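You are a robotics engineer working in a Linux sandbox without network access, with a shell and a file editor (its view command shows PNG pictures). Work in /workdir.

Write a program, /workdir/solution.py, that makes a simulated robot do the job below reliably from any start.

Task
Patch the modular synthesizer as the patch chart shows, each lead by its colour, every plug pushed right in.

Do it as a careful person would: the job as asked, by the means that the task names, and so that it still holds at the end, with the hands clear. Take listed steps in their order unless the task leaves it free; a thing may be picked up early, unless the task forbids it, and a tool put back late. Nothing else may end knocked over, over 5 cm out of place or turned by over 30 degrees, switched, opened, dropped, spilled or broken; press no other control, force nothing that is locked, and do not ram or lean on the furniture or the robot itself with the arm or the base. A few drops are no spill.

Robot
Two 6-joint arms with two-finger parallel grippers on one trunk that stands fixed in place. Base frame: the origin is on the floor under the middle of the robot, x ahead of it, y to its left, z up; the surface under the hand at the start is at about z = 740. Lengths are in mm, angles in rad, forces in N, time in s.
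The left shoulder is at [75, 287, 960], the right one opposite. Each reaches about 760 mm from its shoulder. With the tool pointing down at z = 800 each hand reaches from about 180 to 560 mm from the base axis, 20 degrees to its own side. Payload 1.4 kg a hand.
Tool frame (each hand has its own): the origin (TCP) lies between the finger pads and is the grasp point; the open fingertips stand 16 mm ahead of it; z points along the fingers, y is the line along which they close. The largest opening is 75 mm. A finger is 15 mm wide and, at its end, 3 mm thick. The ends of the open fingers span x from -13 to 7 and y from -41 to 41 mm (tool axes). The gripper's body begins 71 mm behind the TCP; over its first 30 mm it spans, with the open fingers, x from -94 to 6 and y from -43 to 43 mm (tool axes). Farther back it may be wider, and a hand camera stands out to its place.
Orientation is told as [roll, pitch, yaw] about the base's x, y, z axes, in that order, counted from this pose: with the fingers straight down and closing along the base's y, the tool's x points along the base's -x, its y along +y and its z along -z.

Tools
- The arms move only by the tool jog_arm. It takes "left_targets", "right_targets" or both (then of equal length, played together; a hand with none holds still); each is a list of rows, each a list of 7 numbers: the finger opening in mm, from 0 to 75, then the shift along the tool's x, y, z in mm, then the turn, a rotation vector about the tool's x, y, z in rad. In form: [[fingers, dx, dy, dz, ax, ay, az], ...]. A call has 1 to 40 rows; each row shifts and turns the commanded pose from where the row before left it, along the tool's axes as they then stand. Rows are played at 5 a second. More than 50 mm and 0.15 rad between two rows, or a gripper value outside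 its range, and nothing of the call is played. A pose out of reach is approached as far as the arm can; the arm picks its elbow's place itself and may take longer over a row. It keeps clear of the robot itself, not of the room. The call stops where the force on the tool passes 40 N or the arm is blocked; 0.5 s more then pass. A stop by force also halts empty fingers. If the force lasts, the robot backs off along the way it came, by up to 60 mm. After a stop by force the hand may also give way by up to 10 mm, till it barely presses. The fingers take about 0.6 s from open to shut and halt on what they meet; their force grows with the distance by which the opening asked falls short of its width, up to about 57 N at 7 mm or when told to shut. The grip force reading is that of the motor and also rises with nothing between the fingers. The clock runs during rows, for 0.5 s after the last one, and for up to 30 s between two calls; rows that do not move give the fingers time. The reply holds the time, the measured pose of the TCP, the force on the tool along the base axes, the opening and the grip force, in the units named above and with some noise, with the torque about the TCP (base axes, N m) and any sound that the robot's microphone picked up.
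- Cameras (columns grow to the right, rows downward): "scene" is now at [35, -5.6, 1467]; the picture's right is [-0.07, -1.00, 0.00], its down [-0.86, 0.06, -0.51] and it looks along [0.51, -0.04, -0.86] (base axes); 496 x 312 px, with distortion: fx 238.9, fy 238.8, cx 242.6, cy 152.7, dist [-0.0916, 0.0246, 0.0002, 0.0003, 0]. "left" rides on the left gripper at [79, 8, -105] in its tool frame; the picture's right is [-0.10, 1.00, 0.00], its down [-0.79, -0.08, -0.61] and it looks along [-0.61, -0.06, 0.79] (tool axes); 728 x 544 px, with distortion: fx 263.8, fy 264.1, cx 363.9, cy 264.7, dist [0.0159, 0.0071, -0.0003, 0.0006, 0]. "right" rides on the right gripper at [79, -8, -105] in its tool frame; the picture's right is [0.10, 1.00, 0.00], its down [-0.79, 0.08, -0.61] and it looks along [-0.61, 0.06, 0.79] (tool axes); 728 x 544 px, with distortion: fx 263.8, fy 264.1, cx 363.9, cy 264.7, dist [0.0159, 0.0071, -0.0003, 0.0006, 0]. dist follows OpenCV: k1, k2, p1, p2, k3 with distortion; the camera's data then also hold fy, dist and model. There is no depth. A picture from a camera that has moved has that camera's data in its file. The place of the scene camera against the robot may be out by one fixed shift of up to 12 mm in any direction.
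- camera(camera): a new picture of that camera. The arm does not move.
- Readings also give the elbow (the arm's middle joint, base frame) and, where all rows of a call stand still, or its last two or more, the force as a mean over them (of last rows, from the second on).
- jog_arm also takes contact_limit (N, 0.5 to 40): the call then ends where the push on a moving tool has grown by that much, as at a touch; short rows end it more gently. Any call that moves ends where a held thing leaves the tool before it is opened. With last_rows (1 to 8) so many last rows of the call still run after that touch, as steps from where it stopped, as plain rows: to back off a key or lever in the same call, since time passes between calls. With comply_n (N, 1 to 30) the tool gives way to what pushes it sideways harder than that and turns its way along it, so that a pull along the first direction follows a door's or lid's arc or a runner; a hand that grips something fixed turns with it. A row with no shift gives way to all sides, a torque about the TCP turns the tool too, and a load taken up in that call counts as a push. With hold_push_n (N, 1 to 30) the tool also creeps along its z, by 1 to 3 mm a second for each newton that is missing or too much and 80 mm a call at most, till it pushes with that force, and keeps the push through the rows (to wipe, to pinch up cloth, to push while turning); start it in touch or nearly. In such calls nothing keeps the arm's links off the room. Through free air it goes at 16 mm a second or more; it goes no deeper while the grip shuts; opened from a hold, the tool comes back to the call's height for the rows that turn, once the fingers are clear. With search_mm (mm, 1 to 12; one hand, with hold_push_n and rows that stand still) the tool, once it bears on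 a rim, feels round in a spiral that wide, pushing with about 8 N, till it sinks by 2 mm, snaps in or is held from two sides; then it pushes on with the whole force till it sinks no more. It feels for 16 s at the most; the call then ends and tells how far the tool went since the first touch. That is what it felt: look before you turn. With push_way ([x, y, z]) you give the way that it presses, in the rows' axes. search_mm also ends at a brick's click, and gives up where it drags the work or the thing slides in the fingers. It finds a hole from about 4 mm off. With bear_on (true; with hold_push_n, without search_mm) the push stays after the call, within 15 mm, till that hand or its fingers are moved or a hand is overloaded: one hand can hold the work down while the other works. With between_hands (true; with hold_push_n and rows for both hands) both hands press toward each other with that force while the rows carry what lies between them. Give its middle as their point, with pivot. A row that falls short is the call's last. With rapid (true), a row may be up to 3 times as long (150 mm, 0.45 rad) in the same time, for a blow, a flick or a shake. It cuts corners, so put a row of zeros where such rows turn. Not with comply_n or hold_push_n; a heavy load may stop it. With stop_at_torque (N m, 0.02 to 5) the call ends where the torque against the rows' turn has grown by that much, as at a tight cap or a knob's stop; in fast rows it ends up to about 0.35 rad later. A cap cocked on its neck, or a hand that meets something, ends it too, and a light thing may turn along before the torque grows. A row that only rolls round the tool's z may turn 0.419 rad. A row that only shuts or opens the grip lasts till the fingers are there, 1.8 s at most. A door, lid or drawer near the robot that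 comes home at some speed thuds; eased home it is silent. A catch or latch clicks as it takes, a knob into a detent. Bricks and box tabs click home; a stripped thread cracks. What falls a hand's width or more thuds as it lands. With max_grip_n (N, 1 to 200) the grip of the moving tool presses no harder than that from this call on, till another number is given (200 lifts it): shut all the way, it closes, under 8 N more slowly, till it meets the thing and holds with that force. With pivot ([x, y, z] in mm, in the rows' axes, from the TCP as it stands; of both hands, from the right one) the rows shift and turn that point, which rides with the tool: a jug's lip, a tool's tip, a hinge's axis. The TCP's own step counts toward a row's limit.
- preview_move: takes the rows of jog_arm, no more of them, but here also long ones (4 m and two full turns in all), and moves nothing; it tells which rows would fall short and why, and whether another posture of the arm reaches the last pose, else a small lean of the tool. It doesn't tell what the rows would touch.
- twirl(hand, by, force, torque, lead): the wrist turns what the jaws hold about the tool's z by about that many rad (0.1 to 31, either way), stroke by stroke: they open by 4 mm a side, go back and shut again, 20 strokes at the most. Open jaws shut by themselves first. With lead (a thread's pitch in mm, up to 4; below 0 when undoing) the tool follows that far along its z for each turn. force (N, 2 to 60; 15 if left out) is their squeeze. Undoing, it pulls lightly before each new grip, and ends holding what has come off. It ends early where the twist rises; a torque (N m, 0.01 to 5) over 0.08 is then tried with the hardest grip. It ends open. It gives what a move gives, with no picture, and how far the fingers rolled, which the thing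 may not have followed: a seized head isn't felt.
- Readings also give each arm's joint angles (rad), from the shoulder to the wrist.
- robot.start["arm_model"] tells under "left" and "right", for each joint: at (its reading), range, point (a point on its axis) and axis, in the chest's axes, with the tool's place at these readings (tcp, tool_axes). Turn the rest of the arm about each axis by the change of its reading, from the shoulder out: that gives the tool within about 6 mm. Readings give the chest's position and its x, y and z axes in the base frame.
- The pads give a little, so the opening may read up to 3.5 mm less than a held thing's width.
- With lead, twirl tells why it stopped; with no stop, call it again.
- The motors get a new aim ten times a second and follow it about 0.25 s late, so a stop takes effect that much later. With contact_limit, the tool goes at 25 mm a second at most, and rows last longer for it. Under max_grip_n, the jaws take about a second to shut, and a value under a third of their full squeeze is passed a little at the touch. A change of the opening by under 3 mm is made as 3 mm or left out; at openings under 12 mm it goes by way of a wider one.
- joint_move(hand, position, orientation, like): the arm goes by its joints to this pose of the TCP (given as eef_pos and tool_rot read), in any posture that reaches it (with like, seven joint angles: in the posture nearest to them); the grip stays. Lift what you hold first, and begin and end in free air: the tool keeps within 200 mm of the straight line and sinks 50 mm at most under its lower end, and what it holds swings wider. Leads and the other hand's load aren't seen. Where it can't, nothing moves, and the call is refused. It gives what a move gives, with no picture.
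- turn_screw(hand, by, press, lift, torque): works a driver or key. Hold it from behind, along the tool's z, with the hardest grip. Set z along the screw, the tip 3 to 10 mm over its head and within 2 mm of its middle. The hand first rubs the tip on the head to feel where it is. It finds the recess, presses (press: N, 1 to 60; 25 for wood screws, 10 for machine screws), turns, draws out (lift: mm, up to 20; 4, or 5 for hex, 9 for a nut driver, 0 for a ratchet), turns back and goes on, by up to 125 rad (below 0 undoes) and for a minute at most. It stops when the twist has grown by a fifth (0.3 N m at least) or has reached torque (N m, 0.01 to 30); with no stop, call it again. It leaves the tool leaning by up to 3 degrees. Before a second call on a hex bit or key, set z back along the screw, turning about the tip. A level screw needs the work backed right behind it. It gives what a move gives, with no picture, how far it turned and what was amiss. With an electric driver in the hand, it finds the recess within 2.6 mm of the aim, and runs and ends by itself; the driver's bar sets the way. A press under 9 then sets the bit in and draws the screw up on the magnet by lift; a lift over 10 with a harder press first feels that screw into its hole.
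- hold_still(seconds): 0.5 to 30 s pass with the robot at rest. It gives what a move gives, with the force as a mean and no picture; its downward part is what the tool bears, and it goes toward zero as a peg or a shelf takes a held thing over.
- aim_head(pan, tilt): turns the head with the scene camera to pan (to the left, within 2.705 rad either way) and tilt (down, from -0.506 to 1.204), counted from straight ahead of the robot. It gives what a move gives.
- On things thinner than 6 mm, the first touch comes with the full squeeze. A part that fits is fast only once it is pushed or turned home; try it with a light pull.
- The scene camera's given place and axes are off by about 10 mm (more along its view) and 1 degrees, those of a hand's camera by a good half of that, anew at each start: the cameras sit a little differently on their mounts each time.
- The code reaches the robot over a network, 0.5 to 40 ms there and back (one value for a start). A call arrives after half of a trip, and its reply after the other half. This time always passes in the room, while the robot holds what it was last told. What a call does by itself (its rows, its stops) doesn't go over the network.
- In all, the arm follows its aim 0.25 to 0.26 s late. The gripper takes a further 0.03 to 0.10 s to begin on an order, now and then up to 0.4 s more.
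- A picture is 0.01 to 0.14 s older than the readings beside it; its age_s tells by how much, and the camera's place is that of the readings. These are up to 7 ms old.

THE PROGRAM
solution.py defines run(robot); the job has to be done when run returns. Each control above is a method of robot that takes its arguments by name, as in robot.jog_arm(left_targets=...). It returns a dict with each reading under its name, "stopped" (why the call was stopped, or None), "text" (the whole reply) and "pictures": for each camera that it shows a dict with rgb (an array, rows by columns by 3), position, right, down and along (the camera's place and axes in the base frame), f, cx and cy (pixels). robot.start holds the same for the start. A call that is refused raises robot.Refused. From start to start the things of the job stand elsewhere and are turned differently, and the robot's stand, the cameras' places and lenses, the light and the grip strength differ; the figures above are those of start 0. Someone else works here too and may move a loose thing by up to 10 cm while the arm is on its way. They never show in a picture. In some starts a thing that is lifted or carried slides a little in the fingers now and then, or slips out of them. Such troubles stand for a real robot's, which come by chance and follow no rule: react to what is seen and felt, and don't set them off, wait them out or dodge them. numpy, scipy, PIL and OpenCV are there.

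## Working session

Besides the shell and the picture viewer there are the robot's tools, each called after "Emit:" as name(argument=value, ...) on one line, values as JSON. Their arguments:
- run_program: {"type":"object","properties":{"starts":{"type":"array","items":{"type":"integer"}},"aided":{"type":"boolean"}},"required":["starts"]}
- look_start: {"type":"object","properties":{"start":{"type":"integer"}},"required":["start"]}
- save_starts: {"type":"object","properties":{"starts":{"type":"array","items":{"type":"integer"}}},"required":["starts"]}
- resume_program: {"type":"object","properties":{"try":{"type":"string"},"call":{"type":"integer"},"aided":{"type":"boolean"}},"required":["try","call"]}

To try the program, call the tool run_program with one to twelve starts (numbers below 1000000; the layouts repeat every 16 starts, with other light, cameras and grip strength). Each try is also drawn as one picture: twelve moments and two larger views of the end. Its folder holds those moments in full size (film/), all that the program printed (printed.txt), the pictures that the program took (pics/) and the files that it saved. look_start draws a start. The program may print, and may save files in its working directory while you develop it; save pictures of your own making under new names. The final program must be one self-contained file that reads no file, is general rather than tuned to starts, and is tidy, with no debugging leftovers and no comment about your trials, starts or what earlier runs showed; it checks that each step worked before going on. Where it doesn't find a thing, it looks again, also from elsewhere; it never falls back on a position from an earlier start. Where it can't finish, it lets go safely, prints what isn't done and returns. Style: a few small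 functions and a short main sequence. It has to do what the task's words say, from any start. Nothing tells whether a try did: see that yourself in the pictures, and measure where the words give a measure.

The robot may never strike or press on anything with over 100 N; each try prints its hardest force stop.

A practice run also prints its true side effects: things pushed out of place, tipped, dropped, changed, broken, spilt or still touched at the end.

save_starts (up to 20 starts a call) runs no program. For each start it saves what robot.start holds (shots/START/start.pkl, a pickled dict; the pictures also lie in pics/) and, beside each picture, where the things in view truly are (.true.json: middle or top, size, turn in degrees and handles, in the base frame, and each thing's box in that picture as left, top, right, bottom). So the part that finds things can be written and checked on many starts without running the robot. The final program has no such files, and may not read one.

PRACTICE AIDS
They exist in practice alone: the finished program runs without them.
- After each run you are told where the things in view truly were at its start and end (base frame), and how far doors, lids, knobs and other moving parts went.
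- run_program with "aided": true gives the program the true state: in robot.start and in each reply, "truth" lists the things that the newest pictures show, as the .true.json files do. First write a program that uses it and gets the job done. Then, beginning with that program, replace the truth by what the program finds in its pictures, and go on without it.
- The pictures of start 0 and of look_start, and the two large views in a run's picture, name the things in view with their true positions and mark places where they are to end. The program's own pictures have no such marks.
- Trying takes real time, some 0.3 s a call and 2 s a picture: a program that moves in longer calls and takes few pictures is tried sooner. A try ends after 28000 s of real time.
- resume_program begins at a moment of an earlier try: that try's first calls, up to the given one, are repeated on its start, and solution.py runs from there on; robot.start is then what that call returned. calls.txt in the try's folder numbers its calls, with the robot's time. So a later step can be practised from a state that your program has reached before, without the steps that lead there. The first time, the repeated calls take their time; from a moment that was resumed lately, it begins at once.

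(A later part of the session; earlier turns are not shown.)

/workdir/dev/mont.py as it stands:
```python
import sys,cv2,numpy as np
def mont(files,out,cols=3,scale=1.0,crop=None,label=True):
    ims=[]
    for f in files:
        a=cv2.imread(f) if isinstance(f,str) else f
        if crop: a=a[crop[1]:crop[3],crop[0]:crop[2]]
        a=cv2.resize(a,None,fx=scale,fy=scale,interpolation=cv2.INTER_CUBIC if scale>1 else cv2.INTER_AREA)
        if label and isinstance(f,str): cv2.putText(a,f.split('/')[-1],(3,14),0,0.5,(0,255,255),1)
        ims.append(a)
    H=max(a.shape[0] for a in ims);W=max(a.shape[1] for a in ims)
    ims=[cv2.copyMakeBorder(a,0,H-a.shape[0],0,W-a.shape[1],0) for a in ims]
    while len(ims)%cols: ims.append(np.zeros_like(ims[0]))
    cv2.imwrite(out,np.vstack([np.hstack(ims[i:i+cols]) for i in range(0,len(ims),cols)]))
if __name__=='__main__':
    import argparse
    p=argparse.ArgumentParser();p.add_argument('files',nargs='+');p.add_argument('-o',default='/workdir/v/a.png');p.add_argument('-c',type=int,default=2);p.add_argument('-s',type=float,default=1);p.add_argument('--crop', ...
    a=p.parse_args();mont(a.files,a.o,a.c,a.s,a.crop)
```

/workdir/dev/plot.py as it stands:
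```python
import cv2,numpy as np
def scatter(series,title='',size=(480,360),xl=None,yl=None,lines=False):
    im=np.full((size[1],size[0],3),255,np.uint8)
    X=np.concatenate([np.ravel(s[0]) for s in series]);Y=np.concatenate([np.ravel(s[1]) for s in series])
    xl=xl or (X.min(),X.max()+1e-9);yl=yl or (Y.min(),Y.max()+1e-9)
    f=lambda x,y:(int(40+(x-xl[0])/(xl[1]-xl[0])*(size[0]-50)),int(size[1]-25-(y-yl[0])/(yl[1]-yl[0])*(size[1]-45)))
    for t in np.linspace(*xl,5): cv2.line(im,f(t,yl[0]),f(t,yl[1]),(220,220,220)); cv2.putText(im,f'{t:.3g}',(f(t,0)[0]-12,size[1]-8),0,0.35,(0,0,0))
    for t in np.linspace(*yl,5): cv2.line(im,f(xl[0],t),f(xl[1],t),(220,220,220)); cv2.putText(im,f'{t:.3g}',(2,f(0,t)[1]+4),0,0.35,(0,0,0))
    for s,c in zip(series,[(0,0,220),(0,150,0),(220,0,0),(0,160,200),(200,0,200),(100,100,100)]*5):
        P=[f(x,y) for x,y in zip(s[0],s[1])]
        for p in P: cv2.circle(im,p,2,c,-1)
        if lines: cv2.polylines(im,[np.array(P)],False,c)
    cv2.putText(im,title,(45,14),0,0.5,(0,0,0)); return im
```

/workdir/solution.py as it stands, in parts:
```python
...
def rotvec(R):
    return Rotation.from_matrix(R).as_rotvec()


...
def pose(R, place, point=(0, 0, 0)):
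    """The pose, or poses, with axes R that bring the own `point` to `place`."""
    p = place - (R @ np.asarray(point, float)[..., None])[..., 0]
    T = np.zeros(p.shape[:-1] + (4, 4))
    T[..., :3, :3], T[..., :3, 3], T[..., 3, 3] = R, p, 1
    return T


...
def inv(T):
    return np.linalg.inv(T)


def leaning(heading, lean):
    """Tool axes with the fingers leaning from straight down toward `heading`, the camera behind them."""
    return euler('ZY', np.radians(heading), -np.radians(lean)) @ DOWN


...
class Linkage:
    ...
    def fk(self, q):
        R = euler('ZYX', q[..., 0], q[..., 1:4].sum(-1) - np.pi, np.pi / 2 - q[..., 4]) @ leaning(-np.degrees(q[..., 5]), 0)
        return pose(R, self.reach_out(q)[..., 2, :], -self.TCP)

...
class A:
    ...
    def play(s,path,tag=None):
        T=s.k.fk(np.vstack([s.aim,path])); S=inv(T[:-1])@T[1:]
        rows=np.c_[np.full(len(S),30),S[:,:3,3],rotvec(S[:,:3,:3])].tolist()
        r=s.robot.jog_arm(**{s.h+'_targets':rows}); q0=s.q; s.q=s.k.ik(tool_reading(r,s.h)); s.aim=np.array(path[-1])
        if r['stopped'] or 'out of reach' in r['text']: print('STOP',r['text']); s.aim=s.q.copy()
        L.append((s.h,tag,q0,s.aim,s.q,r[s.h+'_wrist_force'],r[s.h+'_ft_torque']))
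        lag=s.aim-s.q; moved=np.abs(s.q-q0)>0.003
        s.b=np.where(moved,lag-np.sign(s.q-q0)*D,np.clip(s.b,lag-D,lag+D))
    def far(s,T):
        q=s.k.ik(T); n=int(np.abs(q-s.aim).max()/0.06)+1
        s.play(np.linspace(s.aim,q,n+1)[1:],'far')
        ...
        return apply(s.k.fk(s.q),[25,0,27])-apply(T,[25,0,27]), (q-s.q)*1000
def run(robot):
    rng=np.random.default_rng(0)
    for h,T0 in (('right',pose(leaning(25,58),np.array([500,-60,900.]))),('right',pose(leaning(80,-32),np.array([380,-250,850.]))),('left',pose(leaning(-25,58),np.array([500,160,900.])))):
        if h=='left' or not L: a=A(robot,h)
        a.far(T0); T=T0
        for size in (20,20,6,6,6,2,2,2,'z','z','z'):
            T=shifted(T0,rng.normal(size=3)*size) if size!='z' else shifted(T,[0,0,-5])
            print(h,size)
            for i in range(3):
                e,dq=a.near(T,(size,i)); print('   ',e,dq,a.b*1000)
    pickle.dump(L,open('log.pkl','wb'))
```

View /workdir/v/a.png

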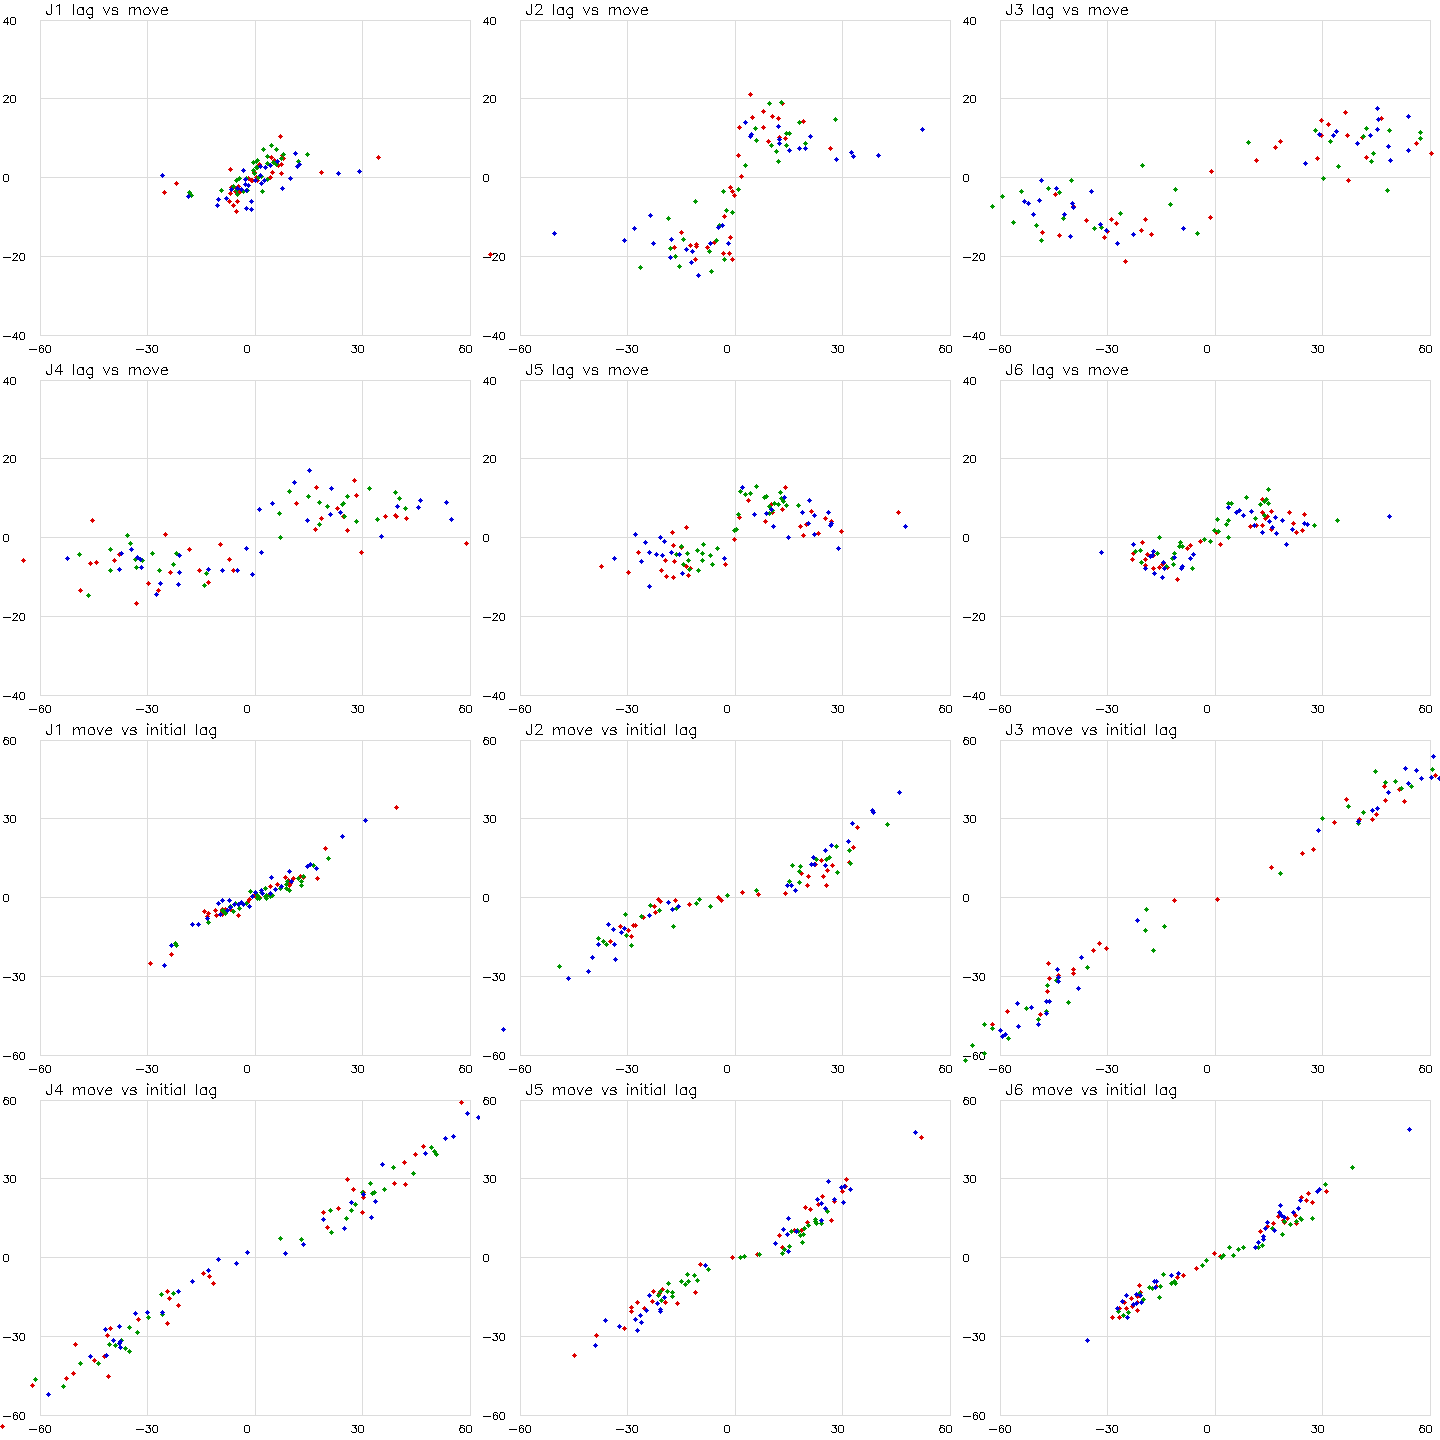

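```bash
cd /workdir && python3 - <<'E'
s=open('solution.py').read()
s=s[:s.index('def run(robot)')].replace("r[s.h+'_ft_torque']))","r[s.h+'_ft_torque'],np.array(r[s.h+'_joint angles'])[[0,1,3,4,5,6]]))")+'''
def run(robot):
    a=A(robot,'right'); T0=pose(leaning(25,58),np.array([500,-60,900.])); a.far(T0); q0=a.aim.copy()
    for i in range(4): a.play([a.aim],'still')
    for d in [1]*14+[-1]*24+[1]*20: a.play([a.aim+d*0.003],'slow')
    for d in [-1]*5+[1]*5+[-1]*5: a.play(np.linspace(a.aim,a.aim+d*0.018,7)[1:],'ramp'); a.play([a.aim],'ramp2')
    pickle.dump(L,open('log.pkl','wb'))
'''
open('solution.py','w').write(s)
E
```

```text
(no output)
```

Emit:
run_program(starts=[1], aided=true)

```text
start 1: the program ran to its end; ended at 87 s after 93 calls; force stops 0; side effects: none; picture: runs/013_start1/film.png
truly, at the start (base frame, mm): red patch lead middle [388.0, -167.0, 743.0]; red plug middle [406.0, -262.0, 745.0], turned 178.0 degrees; red plug middle [364.0, -261.0, 745.0], turned 178.0 degrees; yellow patch lead middle [347.0, -24.0, 743.0]; yellow plug middle [348.0, 73.0, 745.0], turned -14.0 degrees; yellow plug middle [389.0, 63.0, 745.0], turned -14.0 degrees; blue patch lead middle [624.0, -79.0, 743.0]; blue plug middle [678.0, -160.0, 745.0], turned -158.0 degrees; blue plug middle [639.0, -175.0, 745.0], turned -158.0 degrees; green patch lead middle [443.0, 138.0, 765.0]; green plug middle [487.0, 208.0, 745.0], turned -32.0 degrees; green plug middle [522.0, 185.0, 745.0], turned -32.0 degrees; pink patch lead middle [288.0, -70.0, 743.0]; pink plug middle [312.0, -164.0, 745.0], turned -177.0 degrees; pink plug middle [270.0, -165.0, 745.0], turned -178.0 degrees; speed knob middle [308.0, 465.0, 748.0], turned -40.0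 degrees
truly, at the end (base frame, mm): red patch lead middle [388.0, -167.0, 743.0]; red plug middle [406.0, -262.0, 745.0], turned 178.0 degrees; red plug middle [364.0, -261.0, 745.0], turned 178.0 degrees; yellow patch lead middle [347.0, -24.0, 743.0]; yellow plug middle [348.0, 73.0, 745.0], turned -14.0 degrees; yellow plug middle [389.0, 63.0, 745.0], turned -14.0 degrees; blue patch lead middle [624.0, -79.0, 743.0]; blue plug middle [678.0, -160.0, 745.0], turned -158.0 degrees; blue plug middle [639.0, -175.0, 745.0], turned -158.0 degrees; green patch lead middle [443.0, 138.0, 765.0]; green plug middle [487.0, 208.0, 745.0], turned -32.0 degrees; green plug middle [522.0, 185.0, 745.0], turned -32.0 degrees; pink patch lead middle [288.0, -70.0, 743.0]; pink plug middle [312.0, -164.0, 745.0], turned -177.0 degrees; pink plug middle [270.0, -165.0, 745.0], turned -178.0 degrees; modular synthesizer middle [521.0, -94.0, 770.0], turned -90.0 degrees
```

```bash
cd /workdir && cat > dev/m11.py <<'E'
import pickle,sys; sys.path.insert(0,'dev'); from plot import *; from mont import mont
np.set_printoptions(precision=1,suppress=True,linewidth=170)
L=pickle.load(open('runs/013_start1/log.pkl','rb')); q0=L[0][3]
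for e in L[:5]: print((e[3]-e[4])*1000,(e[3]-e[7])*1000,e[5])
print('ik-joint',np.std([e[4]-e[7] for e in L],0)*1000)
ims=[]
for tag in (('slow',),('ramp','ramp2')):
  g=[e for e in L if e[1] in tag]
  for j in range(6):
    ims.append(scatter([([1000*(e[3]-q0)[j] for e in g],[1000*(e[k]-q0)[j] for e in g]) for k in (4,7)],f'J{j+1} q vs aim {tag}',xl=(-64,48),yl=(-64,48),lines=True))
mont(ims,'v/a.png',3)
E
python3 dev/m11.py
```

```text
[  5.2  15.5   7.2 -15.7   5.1  -4.8] [  3.8  14.8   8.  -14.9   3.7  -5.2] [0.0, 0.4, 1.0]
[  4.8  15.4   6.9 -15.2   4.8  -5. ] [  3.8  14.8   8.  -14.9   5.7  -5.2] [0.3, 0.2, 1.1]
[  5.5  15.4   6.8 -15.1   7.   -3.6] [  3.8  14.8   8.  -14.9   5.7  -5.2] [0.1, -1.2, 0.4]
[  5.3  15.5   6.2 -14.6   6.9  -3.7] [  3.8  14.8   8.  -14.9   5.7  -5.2] [-0.7, 0.9, 1.3]
[  5.3  15.3   6.  -14.2   6.9  -3.7] [  3.8  14.8   8.  -14.9   5.7  -5.2] [0.7, -0.4, 0.1]
ik-joint [0.8 0.6 1.  1.4 1.3 0.8]
```

View /workdir/v/a.png

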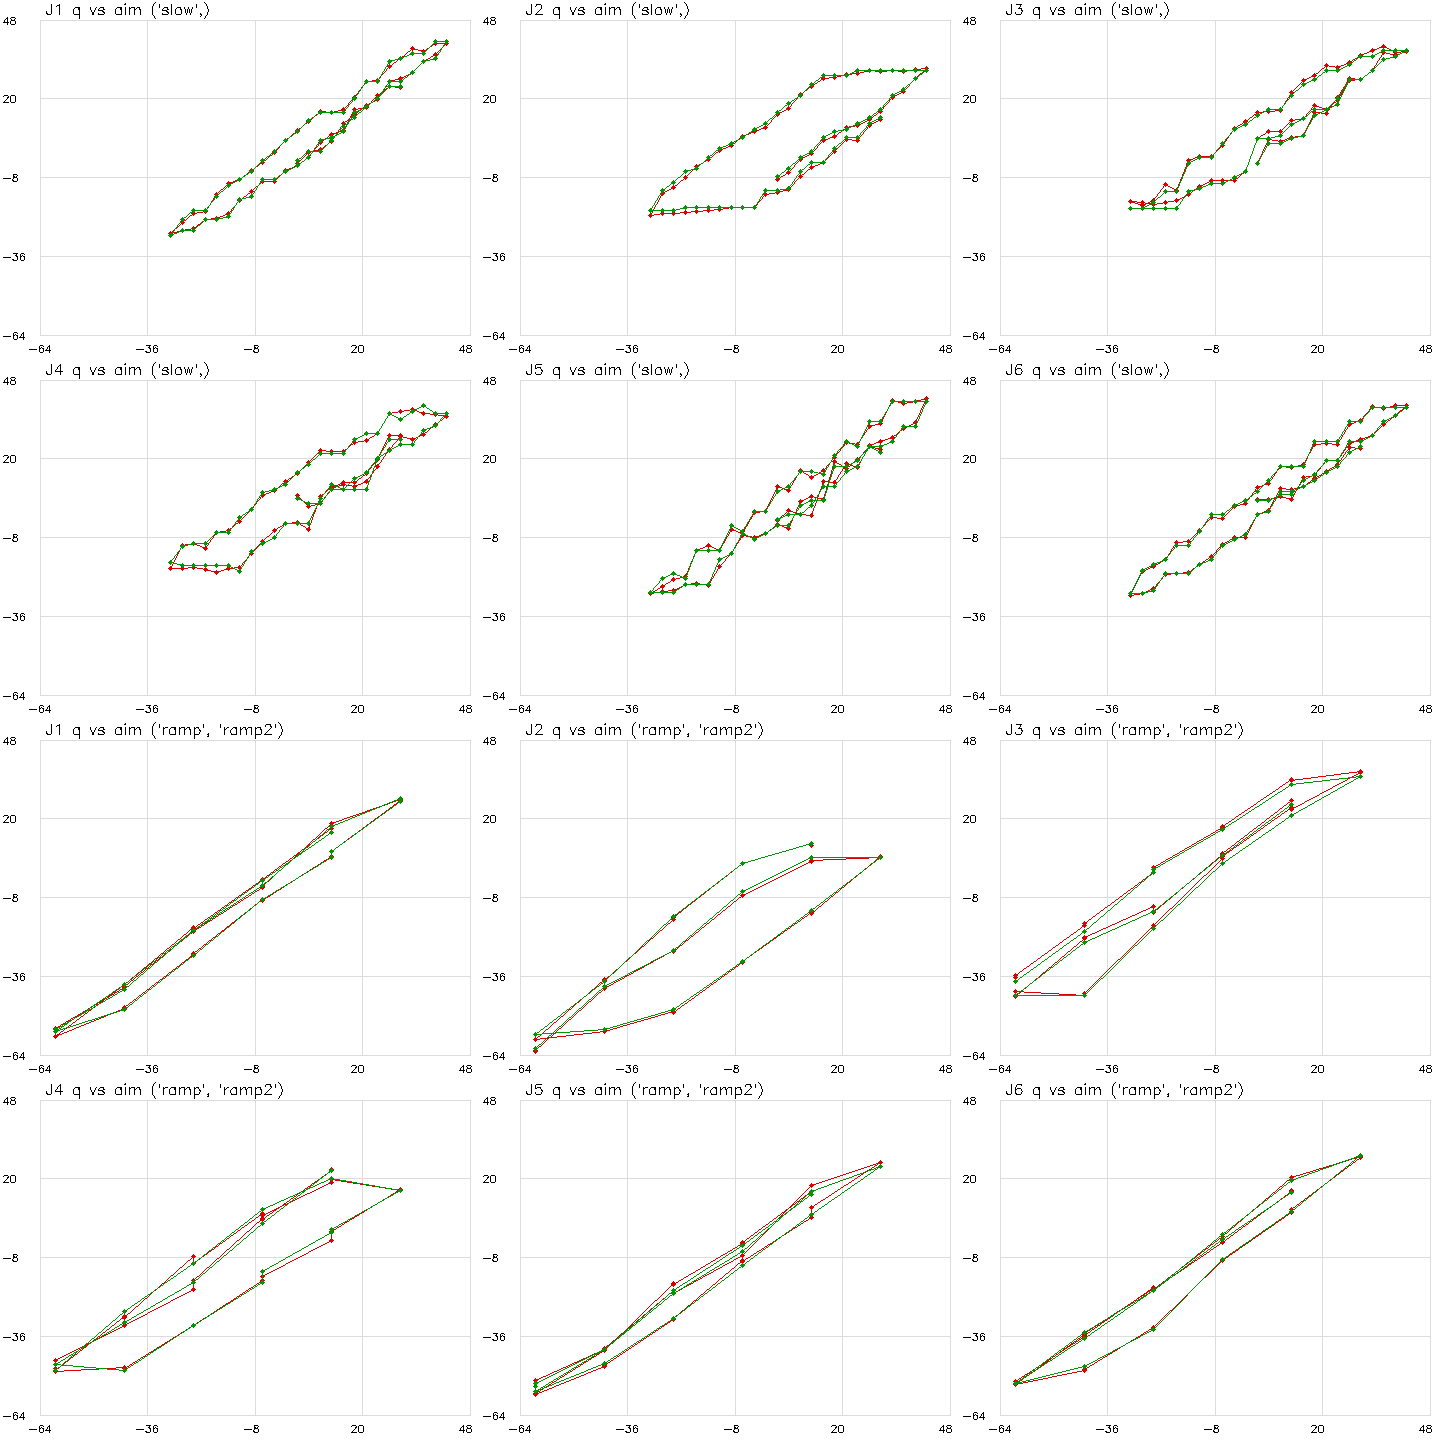

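```bash
cd /workdir
python3 - <<'E'
s=open('solution.py').read()
s=s[:s.index('def run(robot)')]+'''
def run(robot):
    rows={}
    for h,side in (('left',1),('right',-1)):
        a=A(robot,h); q=np.array([0.9*side,-0.25,1.9,1.2,np.pi/2,0]); T=a.k.fk(np.linspace(a.q,q,21)); S=inv(T[:-1])@T[1:]
        rows[h+'_targets']=np.c_[np.full(len(S),75),S[:,:3,3],rotvec(S[:,:3,:3])].tolist()
    print(T[:,2,3].min(),T[-1,:3,3])
    r=robot.jog_arm(**rows); robot.aim_head(pan=0,tilt=0.95); p=robot.camera(camera='scene')
    pickle.dump((robot.start,r,p),open('log.pkl','wb'))
'''
open('solution.py','w').write(s)
E
```

```text
(no output)
```

Emit:
run_program(starts=[14,3,6,9], aided=true)

```text
start 14: the program ran to its end; ended at 6 s after 3 calls; force stops 0; side effects: none; picture: runs/014_start14/film.png
truly, at the start (base frame, mm): red patch lead middle [565.0, 161.0, 743.0]; red plug middle [609.0, 74.0, 745.0], turned -165.0 degrees; red plug middle [568.0, 64.0, 745.0], turned -167.0 degrees; yellow patch lead middle [351.0, 203.0, 747.0]; yellow plug middle [255.0, 221.0, 745.0], turned 64.0 degrees; yellow plug middle [273.0, 259.0, 746.0], turned 64.0 degrees; blue patch lead middle [586.0, 431.0, 743.0]; blue plug middle [671.0, 385.0, 745.0], turned -131.0 degrees; blue plug middle [644.0, 353.0, 745.0], turned -131.0 degrees; green patch lead middle [326.0, 420.0, 743.0]; green plug middle [232.0, 441.0, 745.0], turned 62.0 degrees; green plug middle [248.0, 479.0, 745.0], turned 66.0 degrees; pink patch lead middle [342.0, 224.0, 743.0]; pink plug middle [407.0, 151.0, 745.0], turned -150.0 degrees; pink plug middle [371.0, 130.0, 745.0], turned -150.0 degrees; modular synthesizer middle [487.0, 326.0, 770.0], turned -40.0 degrees
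truly, at the end (base frame, mm): red patch lead middle [565.0, 161.0, 743.0]; red plug middle [609.0, 74.0, 745.0], turned -165.0 degrees; red plug middle [568.0, 64.0, 745.0], turned -167.0 degrees; yellow patch lead middle [351.0, 203.0, 747.0]; yellow plug middle [255.0, 221.0, 745.0], turned 64.0 degrees; yellow plug middle [273.0, 259.0, 746.0], turned 64.0 degrees; blue patch lead middle [586.0, 431.0, 743.0]; blue plug middle [671.0, 385.0, 745.0], turned -131.0 degrees; blue plug middle [644.0, 353.0, 745.0], turned -131.0 degrees; green patch lead middle [326.0, 420.0, 743.0]; green plug middle [232.0, 441.0, 745.0], turned 62.0 degrees; green plug middle [248.0, 479.0, 745.0], turned 66.0 degrees; pink patch lead middle [342.0, 224.0, 743.0]; pink plug middle [407.0, 151.0, 745.0], turned -150.0 degrees; pink plug middle [371.0, 130.0, 745.0], turned -150.0 degrees; full reel middle [191.0, 572.0, 746.0], turned -45.0 degrees
974.8 [ 203.5 -480.7 1013.3]

start 3: the program ran to its end; ended at 6 s after 3 calls; force stops 0; side effects: none; picture: runs/014_start3/film.png
truly, at the start (base frame, mm): red patch lead middle [471.0, -162.0, 743.0]; red plug middle [468.0, -257.0, 746.0], turned 167.0 degrees; red plug middle [434.0, -250.0, 745.0], turned 171.0 degrees; yellow patch lead middle [260.0, 160.0, 742.0]; yellow plug middle [288.0, 253.0, 745.0], turned -29.0 degrees; yellow plug middle [325.0, 232.0, 745.0], turned -29.0 degrees; blue patch lead middle [513.0, -146.0, 743.0]; blue plug middle [560.0, -230.0, 745.0], turned -163.0 degrees; blue plug middle [523.0, -242.0, 745.0], turned -164.0 degrees; green patch lead middle [419.0, 107.0, 743.0]; green plug middle [373.0, 192.0, 745.0], turned 16.0 degrees; green plug middle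 [413.0, 204.0, 745.0], turned 16.0 degrees; pink patch lead middle [331.0, -151.0, 743.0]; pink plug middle [329.0, -248.0, 745.0], turned 167.0 degrees; pink plug middle [288.0, -238.0, 745.0], turned 167.0 degrees; modular synthesizer middle [525.0, 36.0, 771.0], turned -88.0 degrees
truly, at the end (base frame, mm): red patch lead middle [471.0, -162.0, 743.0]; red plug middle [468.0, -257.0, 746.0], turned 167.0 degrees; red plug middle [434.0, -250.0, 745.0], turned 171.0 degrees; yellow patch lead middle [260.0, 160.0, 742.0]; yellow plug middle [288.0, 253.0, 745.0], turned -29.0 degrees; yellow plug middle [325.0, 232.0, 745.0], turned -29.0 degrees; blue patch lead middle [513.0, -146.0, 743.0]; blue plug middle [560.0, -230.0, 745.0], turned -163.0 degrees; blue plug middle [523.0, -242.0, 745.0], turned -164.0 degrees; green patch lead middle [419.0, 107.0, 743.0]; green plug middle [373.0, 192.0, 745.0], turned 16.0 degrees; green plug middle [413.0, 204.0, 745.0], turned 16.0 degrees; pink patch lead middle [331.0, -151.0, 743.0]; pink plug middle [329.0, -248.0, 745.0], turned 167.0 degrees; pink plug middle [288.0, -238.0, 745.0], turned 167.0 degrees; speed knob middle [308.0, 515.0, 748.0], turned -40.0 degrees
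1013.3279058625195 [ 203.5 -480.7 1013.3]

start 6: the program ran to its end; ended at 6 s after 3 calls; force stops 0; side effects: none; picture: runs/014_start6/film.png
truly, at the start (base frame, mm): red patch lead middle [500.0, -140.0, 743.0]; red plug middle [518.0, -236.0, 745.0], turned 177.0 degrees; red plug middle [476.0, -233.0, 745.0], turned 179.0 degrees; yellow patch lead middle [283.0, 240.0, 743.0]; yellow plug middle [295.0, 336.0, 745.0], turned -20.0 degrees; yellow plug middle [335.0, 322.0, 745.0], turned -20.0 degrees; blue patch lead middle [655.0, 76.0, 743.0]; blue plug middle [688.0, -16.0, 745.0], turned -172.0 degrees; blue plug middle [647.0, -21.0, 745.0], turned -172.0 degrees; green patch lead middle [437.0, 99.0, 743.0]; green plug middle [381.0, 179.0, 745.0], turned 22.0 degrees; green plug middle [420.0, 195.0, 745.0], turned 22.0 degrees; pink patch lead middle [390.0, -81.0, 743.0]; pink plug middle [365.0, -175.0, 745.0], turned 153.0 degrees; pink plug middle [327.0, -155.0, 745.0], turned 153.0 degrees; roller cap middle [310.0, 396.0, 746.0], turned -90.0 degrees
truly, at the end (base frame, mm): red patch lead middle [500.0, -140.0, 743.0]; red plug middle [518.0, -236.0, 745.0], turned 177.0 degrees; red plug middle [476.0, -233.0, 745.0], turned 179.0 degrees; yellow patch lead middle [283.0, 240.0, 743.0]; yellow plug middle [295.0, 336.0, 745.0], turned -20.0 degrees; yellow plug middle [335.0, 322.0, 745.0], turned -20.0 degrees; blue patch lead middle [655.0, 76.0, 743.0]; blue plug middle [688.0, -16.0, 745.0], turned -172.0 degrees; blue plug middle [647.0, -21.0, 745.0], turned -172.0 degrees; green patch lead middle [437.0, 99.0, 743.0]; green plug middle [381.0, 179.0, 745.0], turned 22.0 degrees; green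 plug middle [420.0, 195.0, 745.0], turned 22.0 degrees; pink patch lead middle [390.0, -81.0, 743.0]; pink plug middle [365.0, -175.0, 745.0], turned 153.0 degrees; pink plug middle [327.0, -155.0, 745.0], turned 153.0 degrees; roller cap middle [310.0, 448.0, 746.0], turned -90.0 degrees
1008.5999999999999 [ 203.5 -480.7 1013.3]

start 9: the program ran to its end; ended at 6 s after 3 calls; force stops 0; side effects: none; picture: runs/014_start9/film.png
truly, at the start (base frame, mm): red patch lead middle [389.0, -62.0, 744.0]; red plug middle [431.0, -151.0, 745.0], turned -164.0 degrees; red plug middle [399.0, -156.0, 746.0], turned -163.0 degrees; yellow patch lead middle [350.0, 179.0, 743.0]; yellow plug middle [288.0, 253.0, 745.0], turned 27.0 degrees; yellow plug middle [326.0, 273.0, 745.0], turned 27.0 degrees; blue patch lead middle [695.0, 89.0, 743.0]; blue plug middle [692.0, -8.0, 745.0], turned 166.0 degrees; green patch lead middle [424.0, 190.0, 743.0]; green plug middle [400.0, 284.0, 745.0], turned 2.0 degrees; green plug middle [442.0, 286.0, 745.0], turned 2.0 degrees; pink patch lead middle [388.0, -143.0, 743.0]; pink plug middle [407.0, -239.0, 745.0], turned 179.0 degrees; pink plug middle [365.0, -238.0, 745.0], turned -180.0 degrees; roller cap middle [310.0, 500.0, 746.0], turned -90.0 degrees; roller cap middle [310.0, 448.0, 746.0], turned -90.0 degrees
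truly, at the end (base frame, mm): red patch lead middle [389.0, -62.0, 744.0]; red plug middle [431.0, -151.0, 745.0], turned -164.0 degrees; red plug middle [399.0, -156.0, 746.0], turned -163.0 degrees; yellow patch lead middle [350.0, 179.0, 743.0]; yellow plug middle [288.0, 253.0, 745.0], turned 27.0 degrees; yellow plug middle [326.0, 273.0, 745.0], turned 27.0 degrees; blue patch lead middle [695.0, 89.0, 743.0]; blue plug middle [692.0, -8.0, 745.0], turned 166.0 degrees; green patch lead middle [424.0, 190.0, 743.0]; green plug middle [400.0, 284.0, 745.0], turned 2.0 degrees; green plug middle [442.0, 286.0, 745.0], turned 2.0 degrees; pink patch lead middle [388.0, -143.0, 743.0]; pink plug middle [407.0, -239.0, 745.0], turned 179.0 degrees; pink plug middle [365.0, -238.0, 745.0], turned -180.0 degrees; roller cap middle [310.0, 500.0, 746.0], turned -90.0 degrees; roller cap middle [310.0, 448.0, 746.0], turned -90.0 degrees
1013.3279058625195 [ 203.5 -480.7 1013.3]
```

```bash
cd /workdir && python3 dev/mont.py runs/014_start{14,3,6,9}/pics/003_scene.png -c 2 -s 1.6 -o v/a.png
```

```text
[ WARN:0@0.017] global loadsave.cpp:275 findDecoder imread_('runs/014_start14/pics/003_scene.png'): can't open/read file: check file path/integrity
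Traceback (most recent call last):
  File "/workdir/dev/mont.py", line 17, in <module>
    a=p.parse_args();mont(a.files,a.o,a.c,a.s,a.crop)
                     ~~~~^^^^^^^^^^^^^^^^^^^^^^^^^^^^
  File "/workdir/dev/mont.py", line 7, in mont
    a=cv2.resize(a,None,fx=scale,fy=scale,interpolation=cv2.INTER_CUBIC if scale>1 else cv2.INTER_AREA)
cv2.error: OpenCV(4.12.0) /io/opencv/modules/imgproc/src/resize.cpp:4208: error: (-215:Assertion failed) !ssize.empty() in function 'resize'
```

View /workdir/v/a.png

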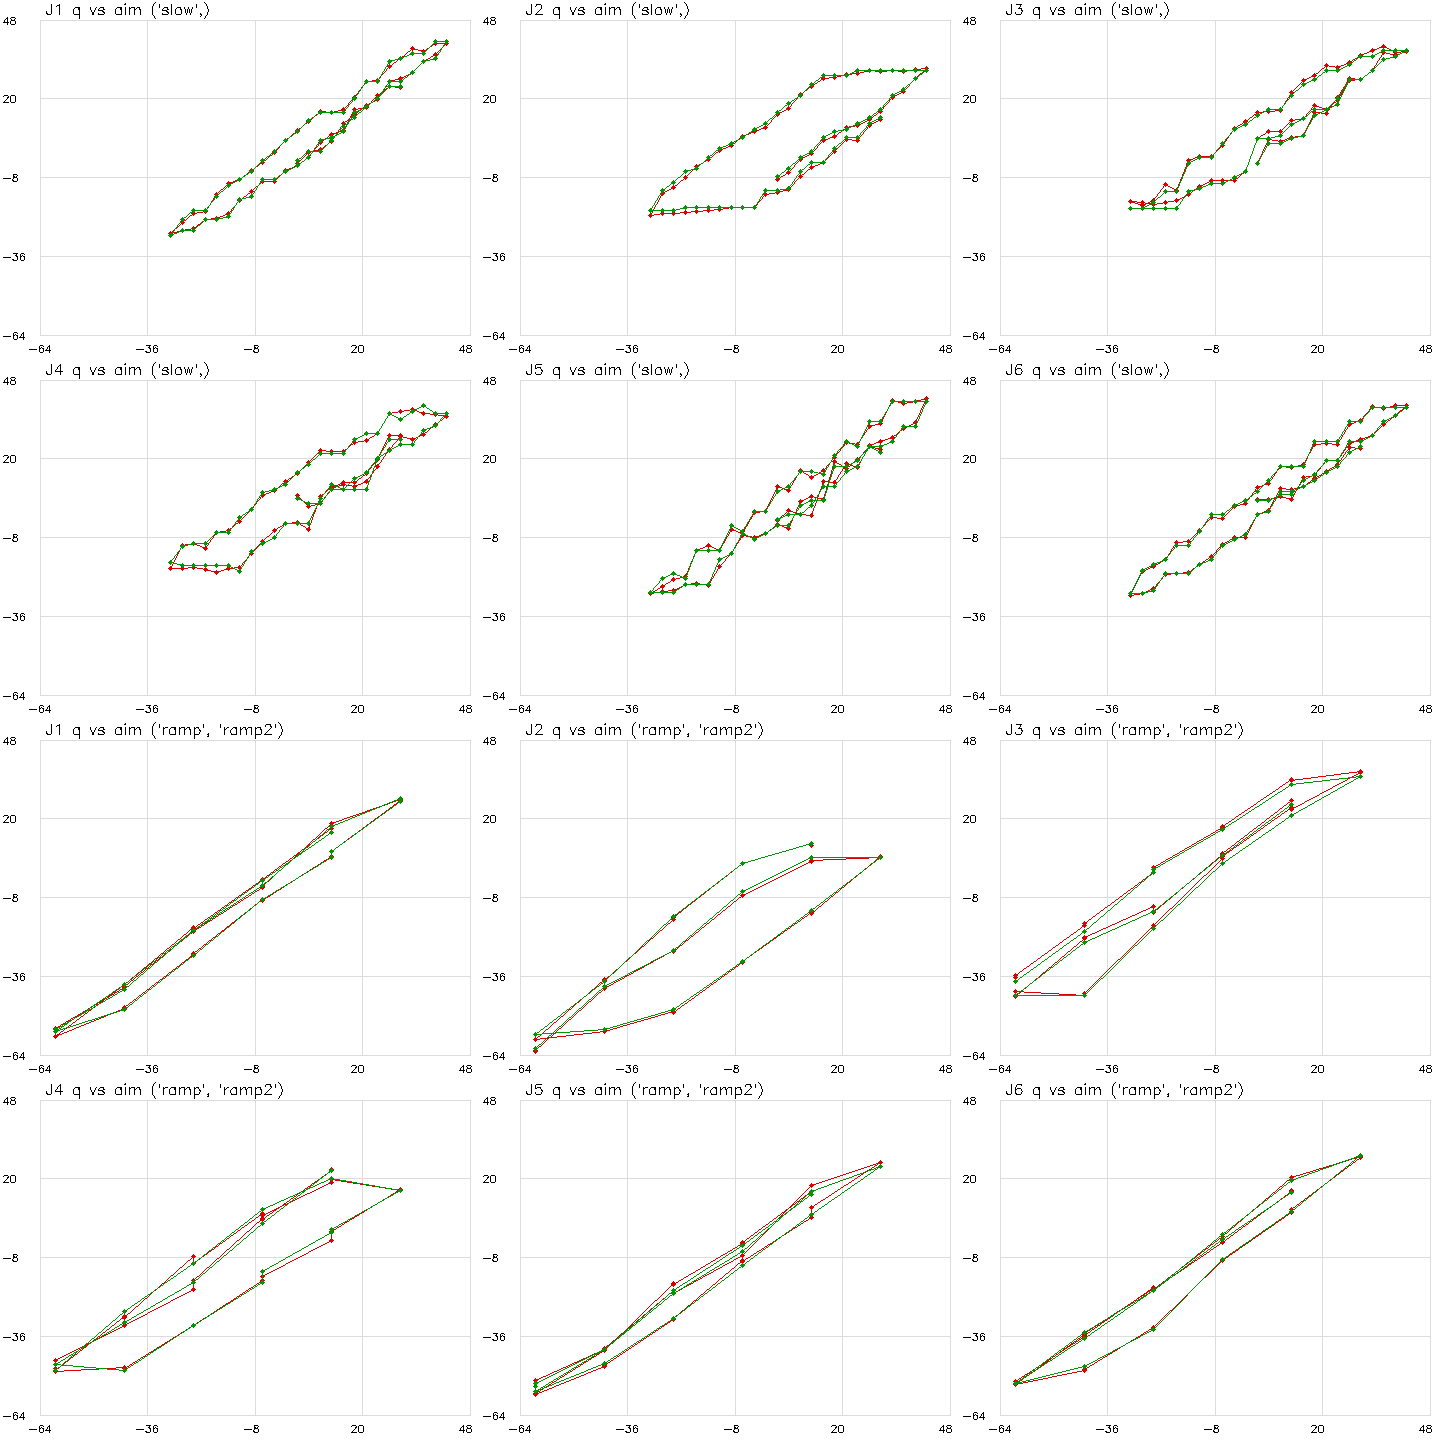

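```bash
cd /workdir && ls runs/014_start14/pics; rm v/a.png; python3 dev/mont.py runs/014_start{14,3,6,9}/pics/00[1-9]_scene.png -c 2 -s 1.6 -o v/a.png
```

```text
000_left.json
000_left.png
000_right.json
000_right.png
000_scene.json
000_scene.png
004_scene.json
004_scene.png
```

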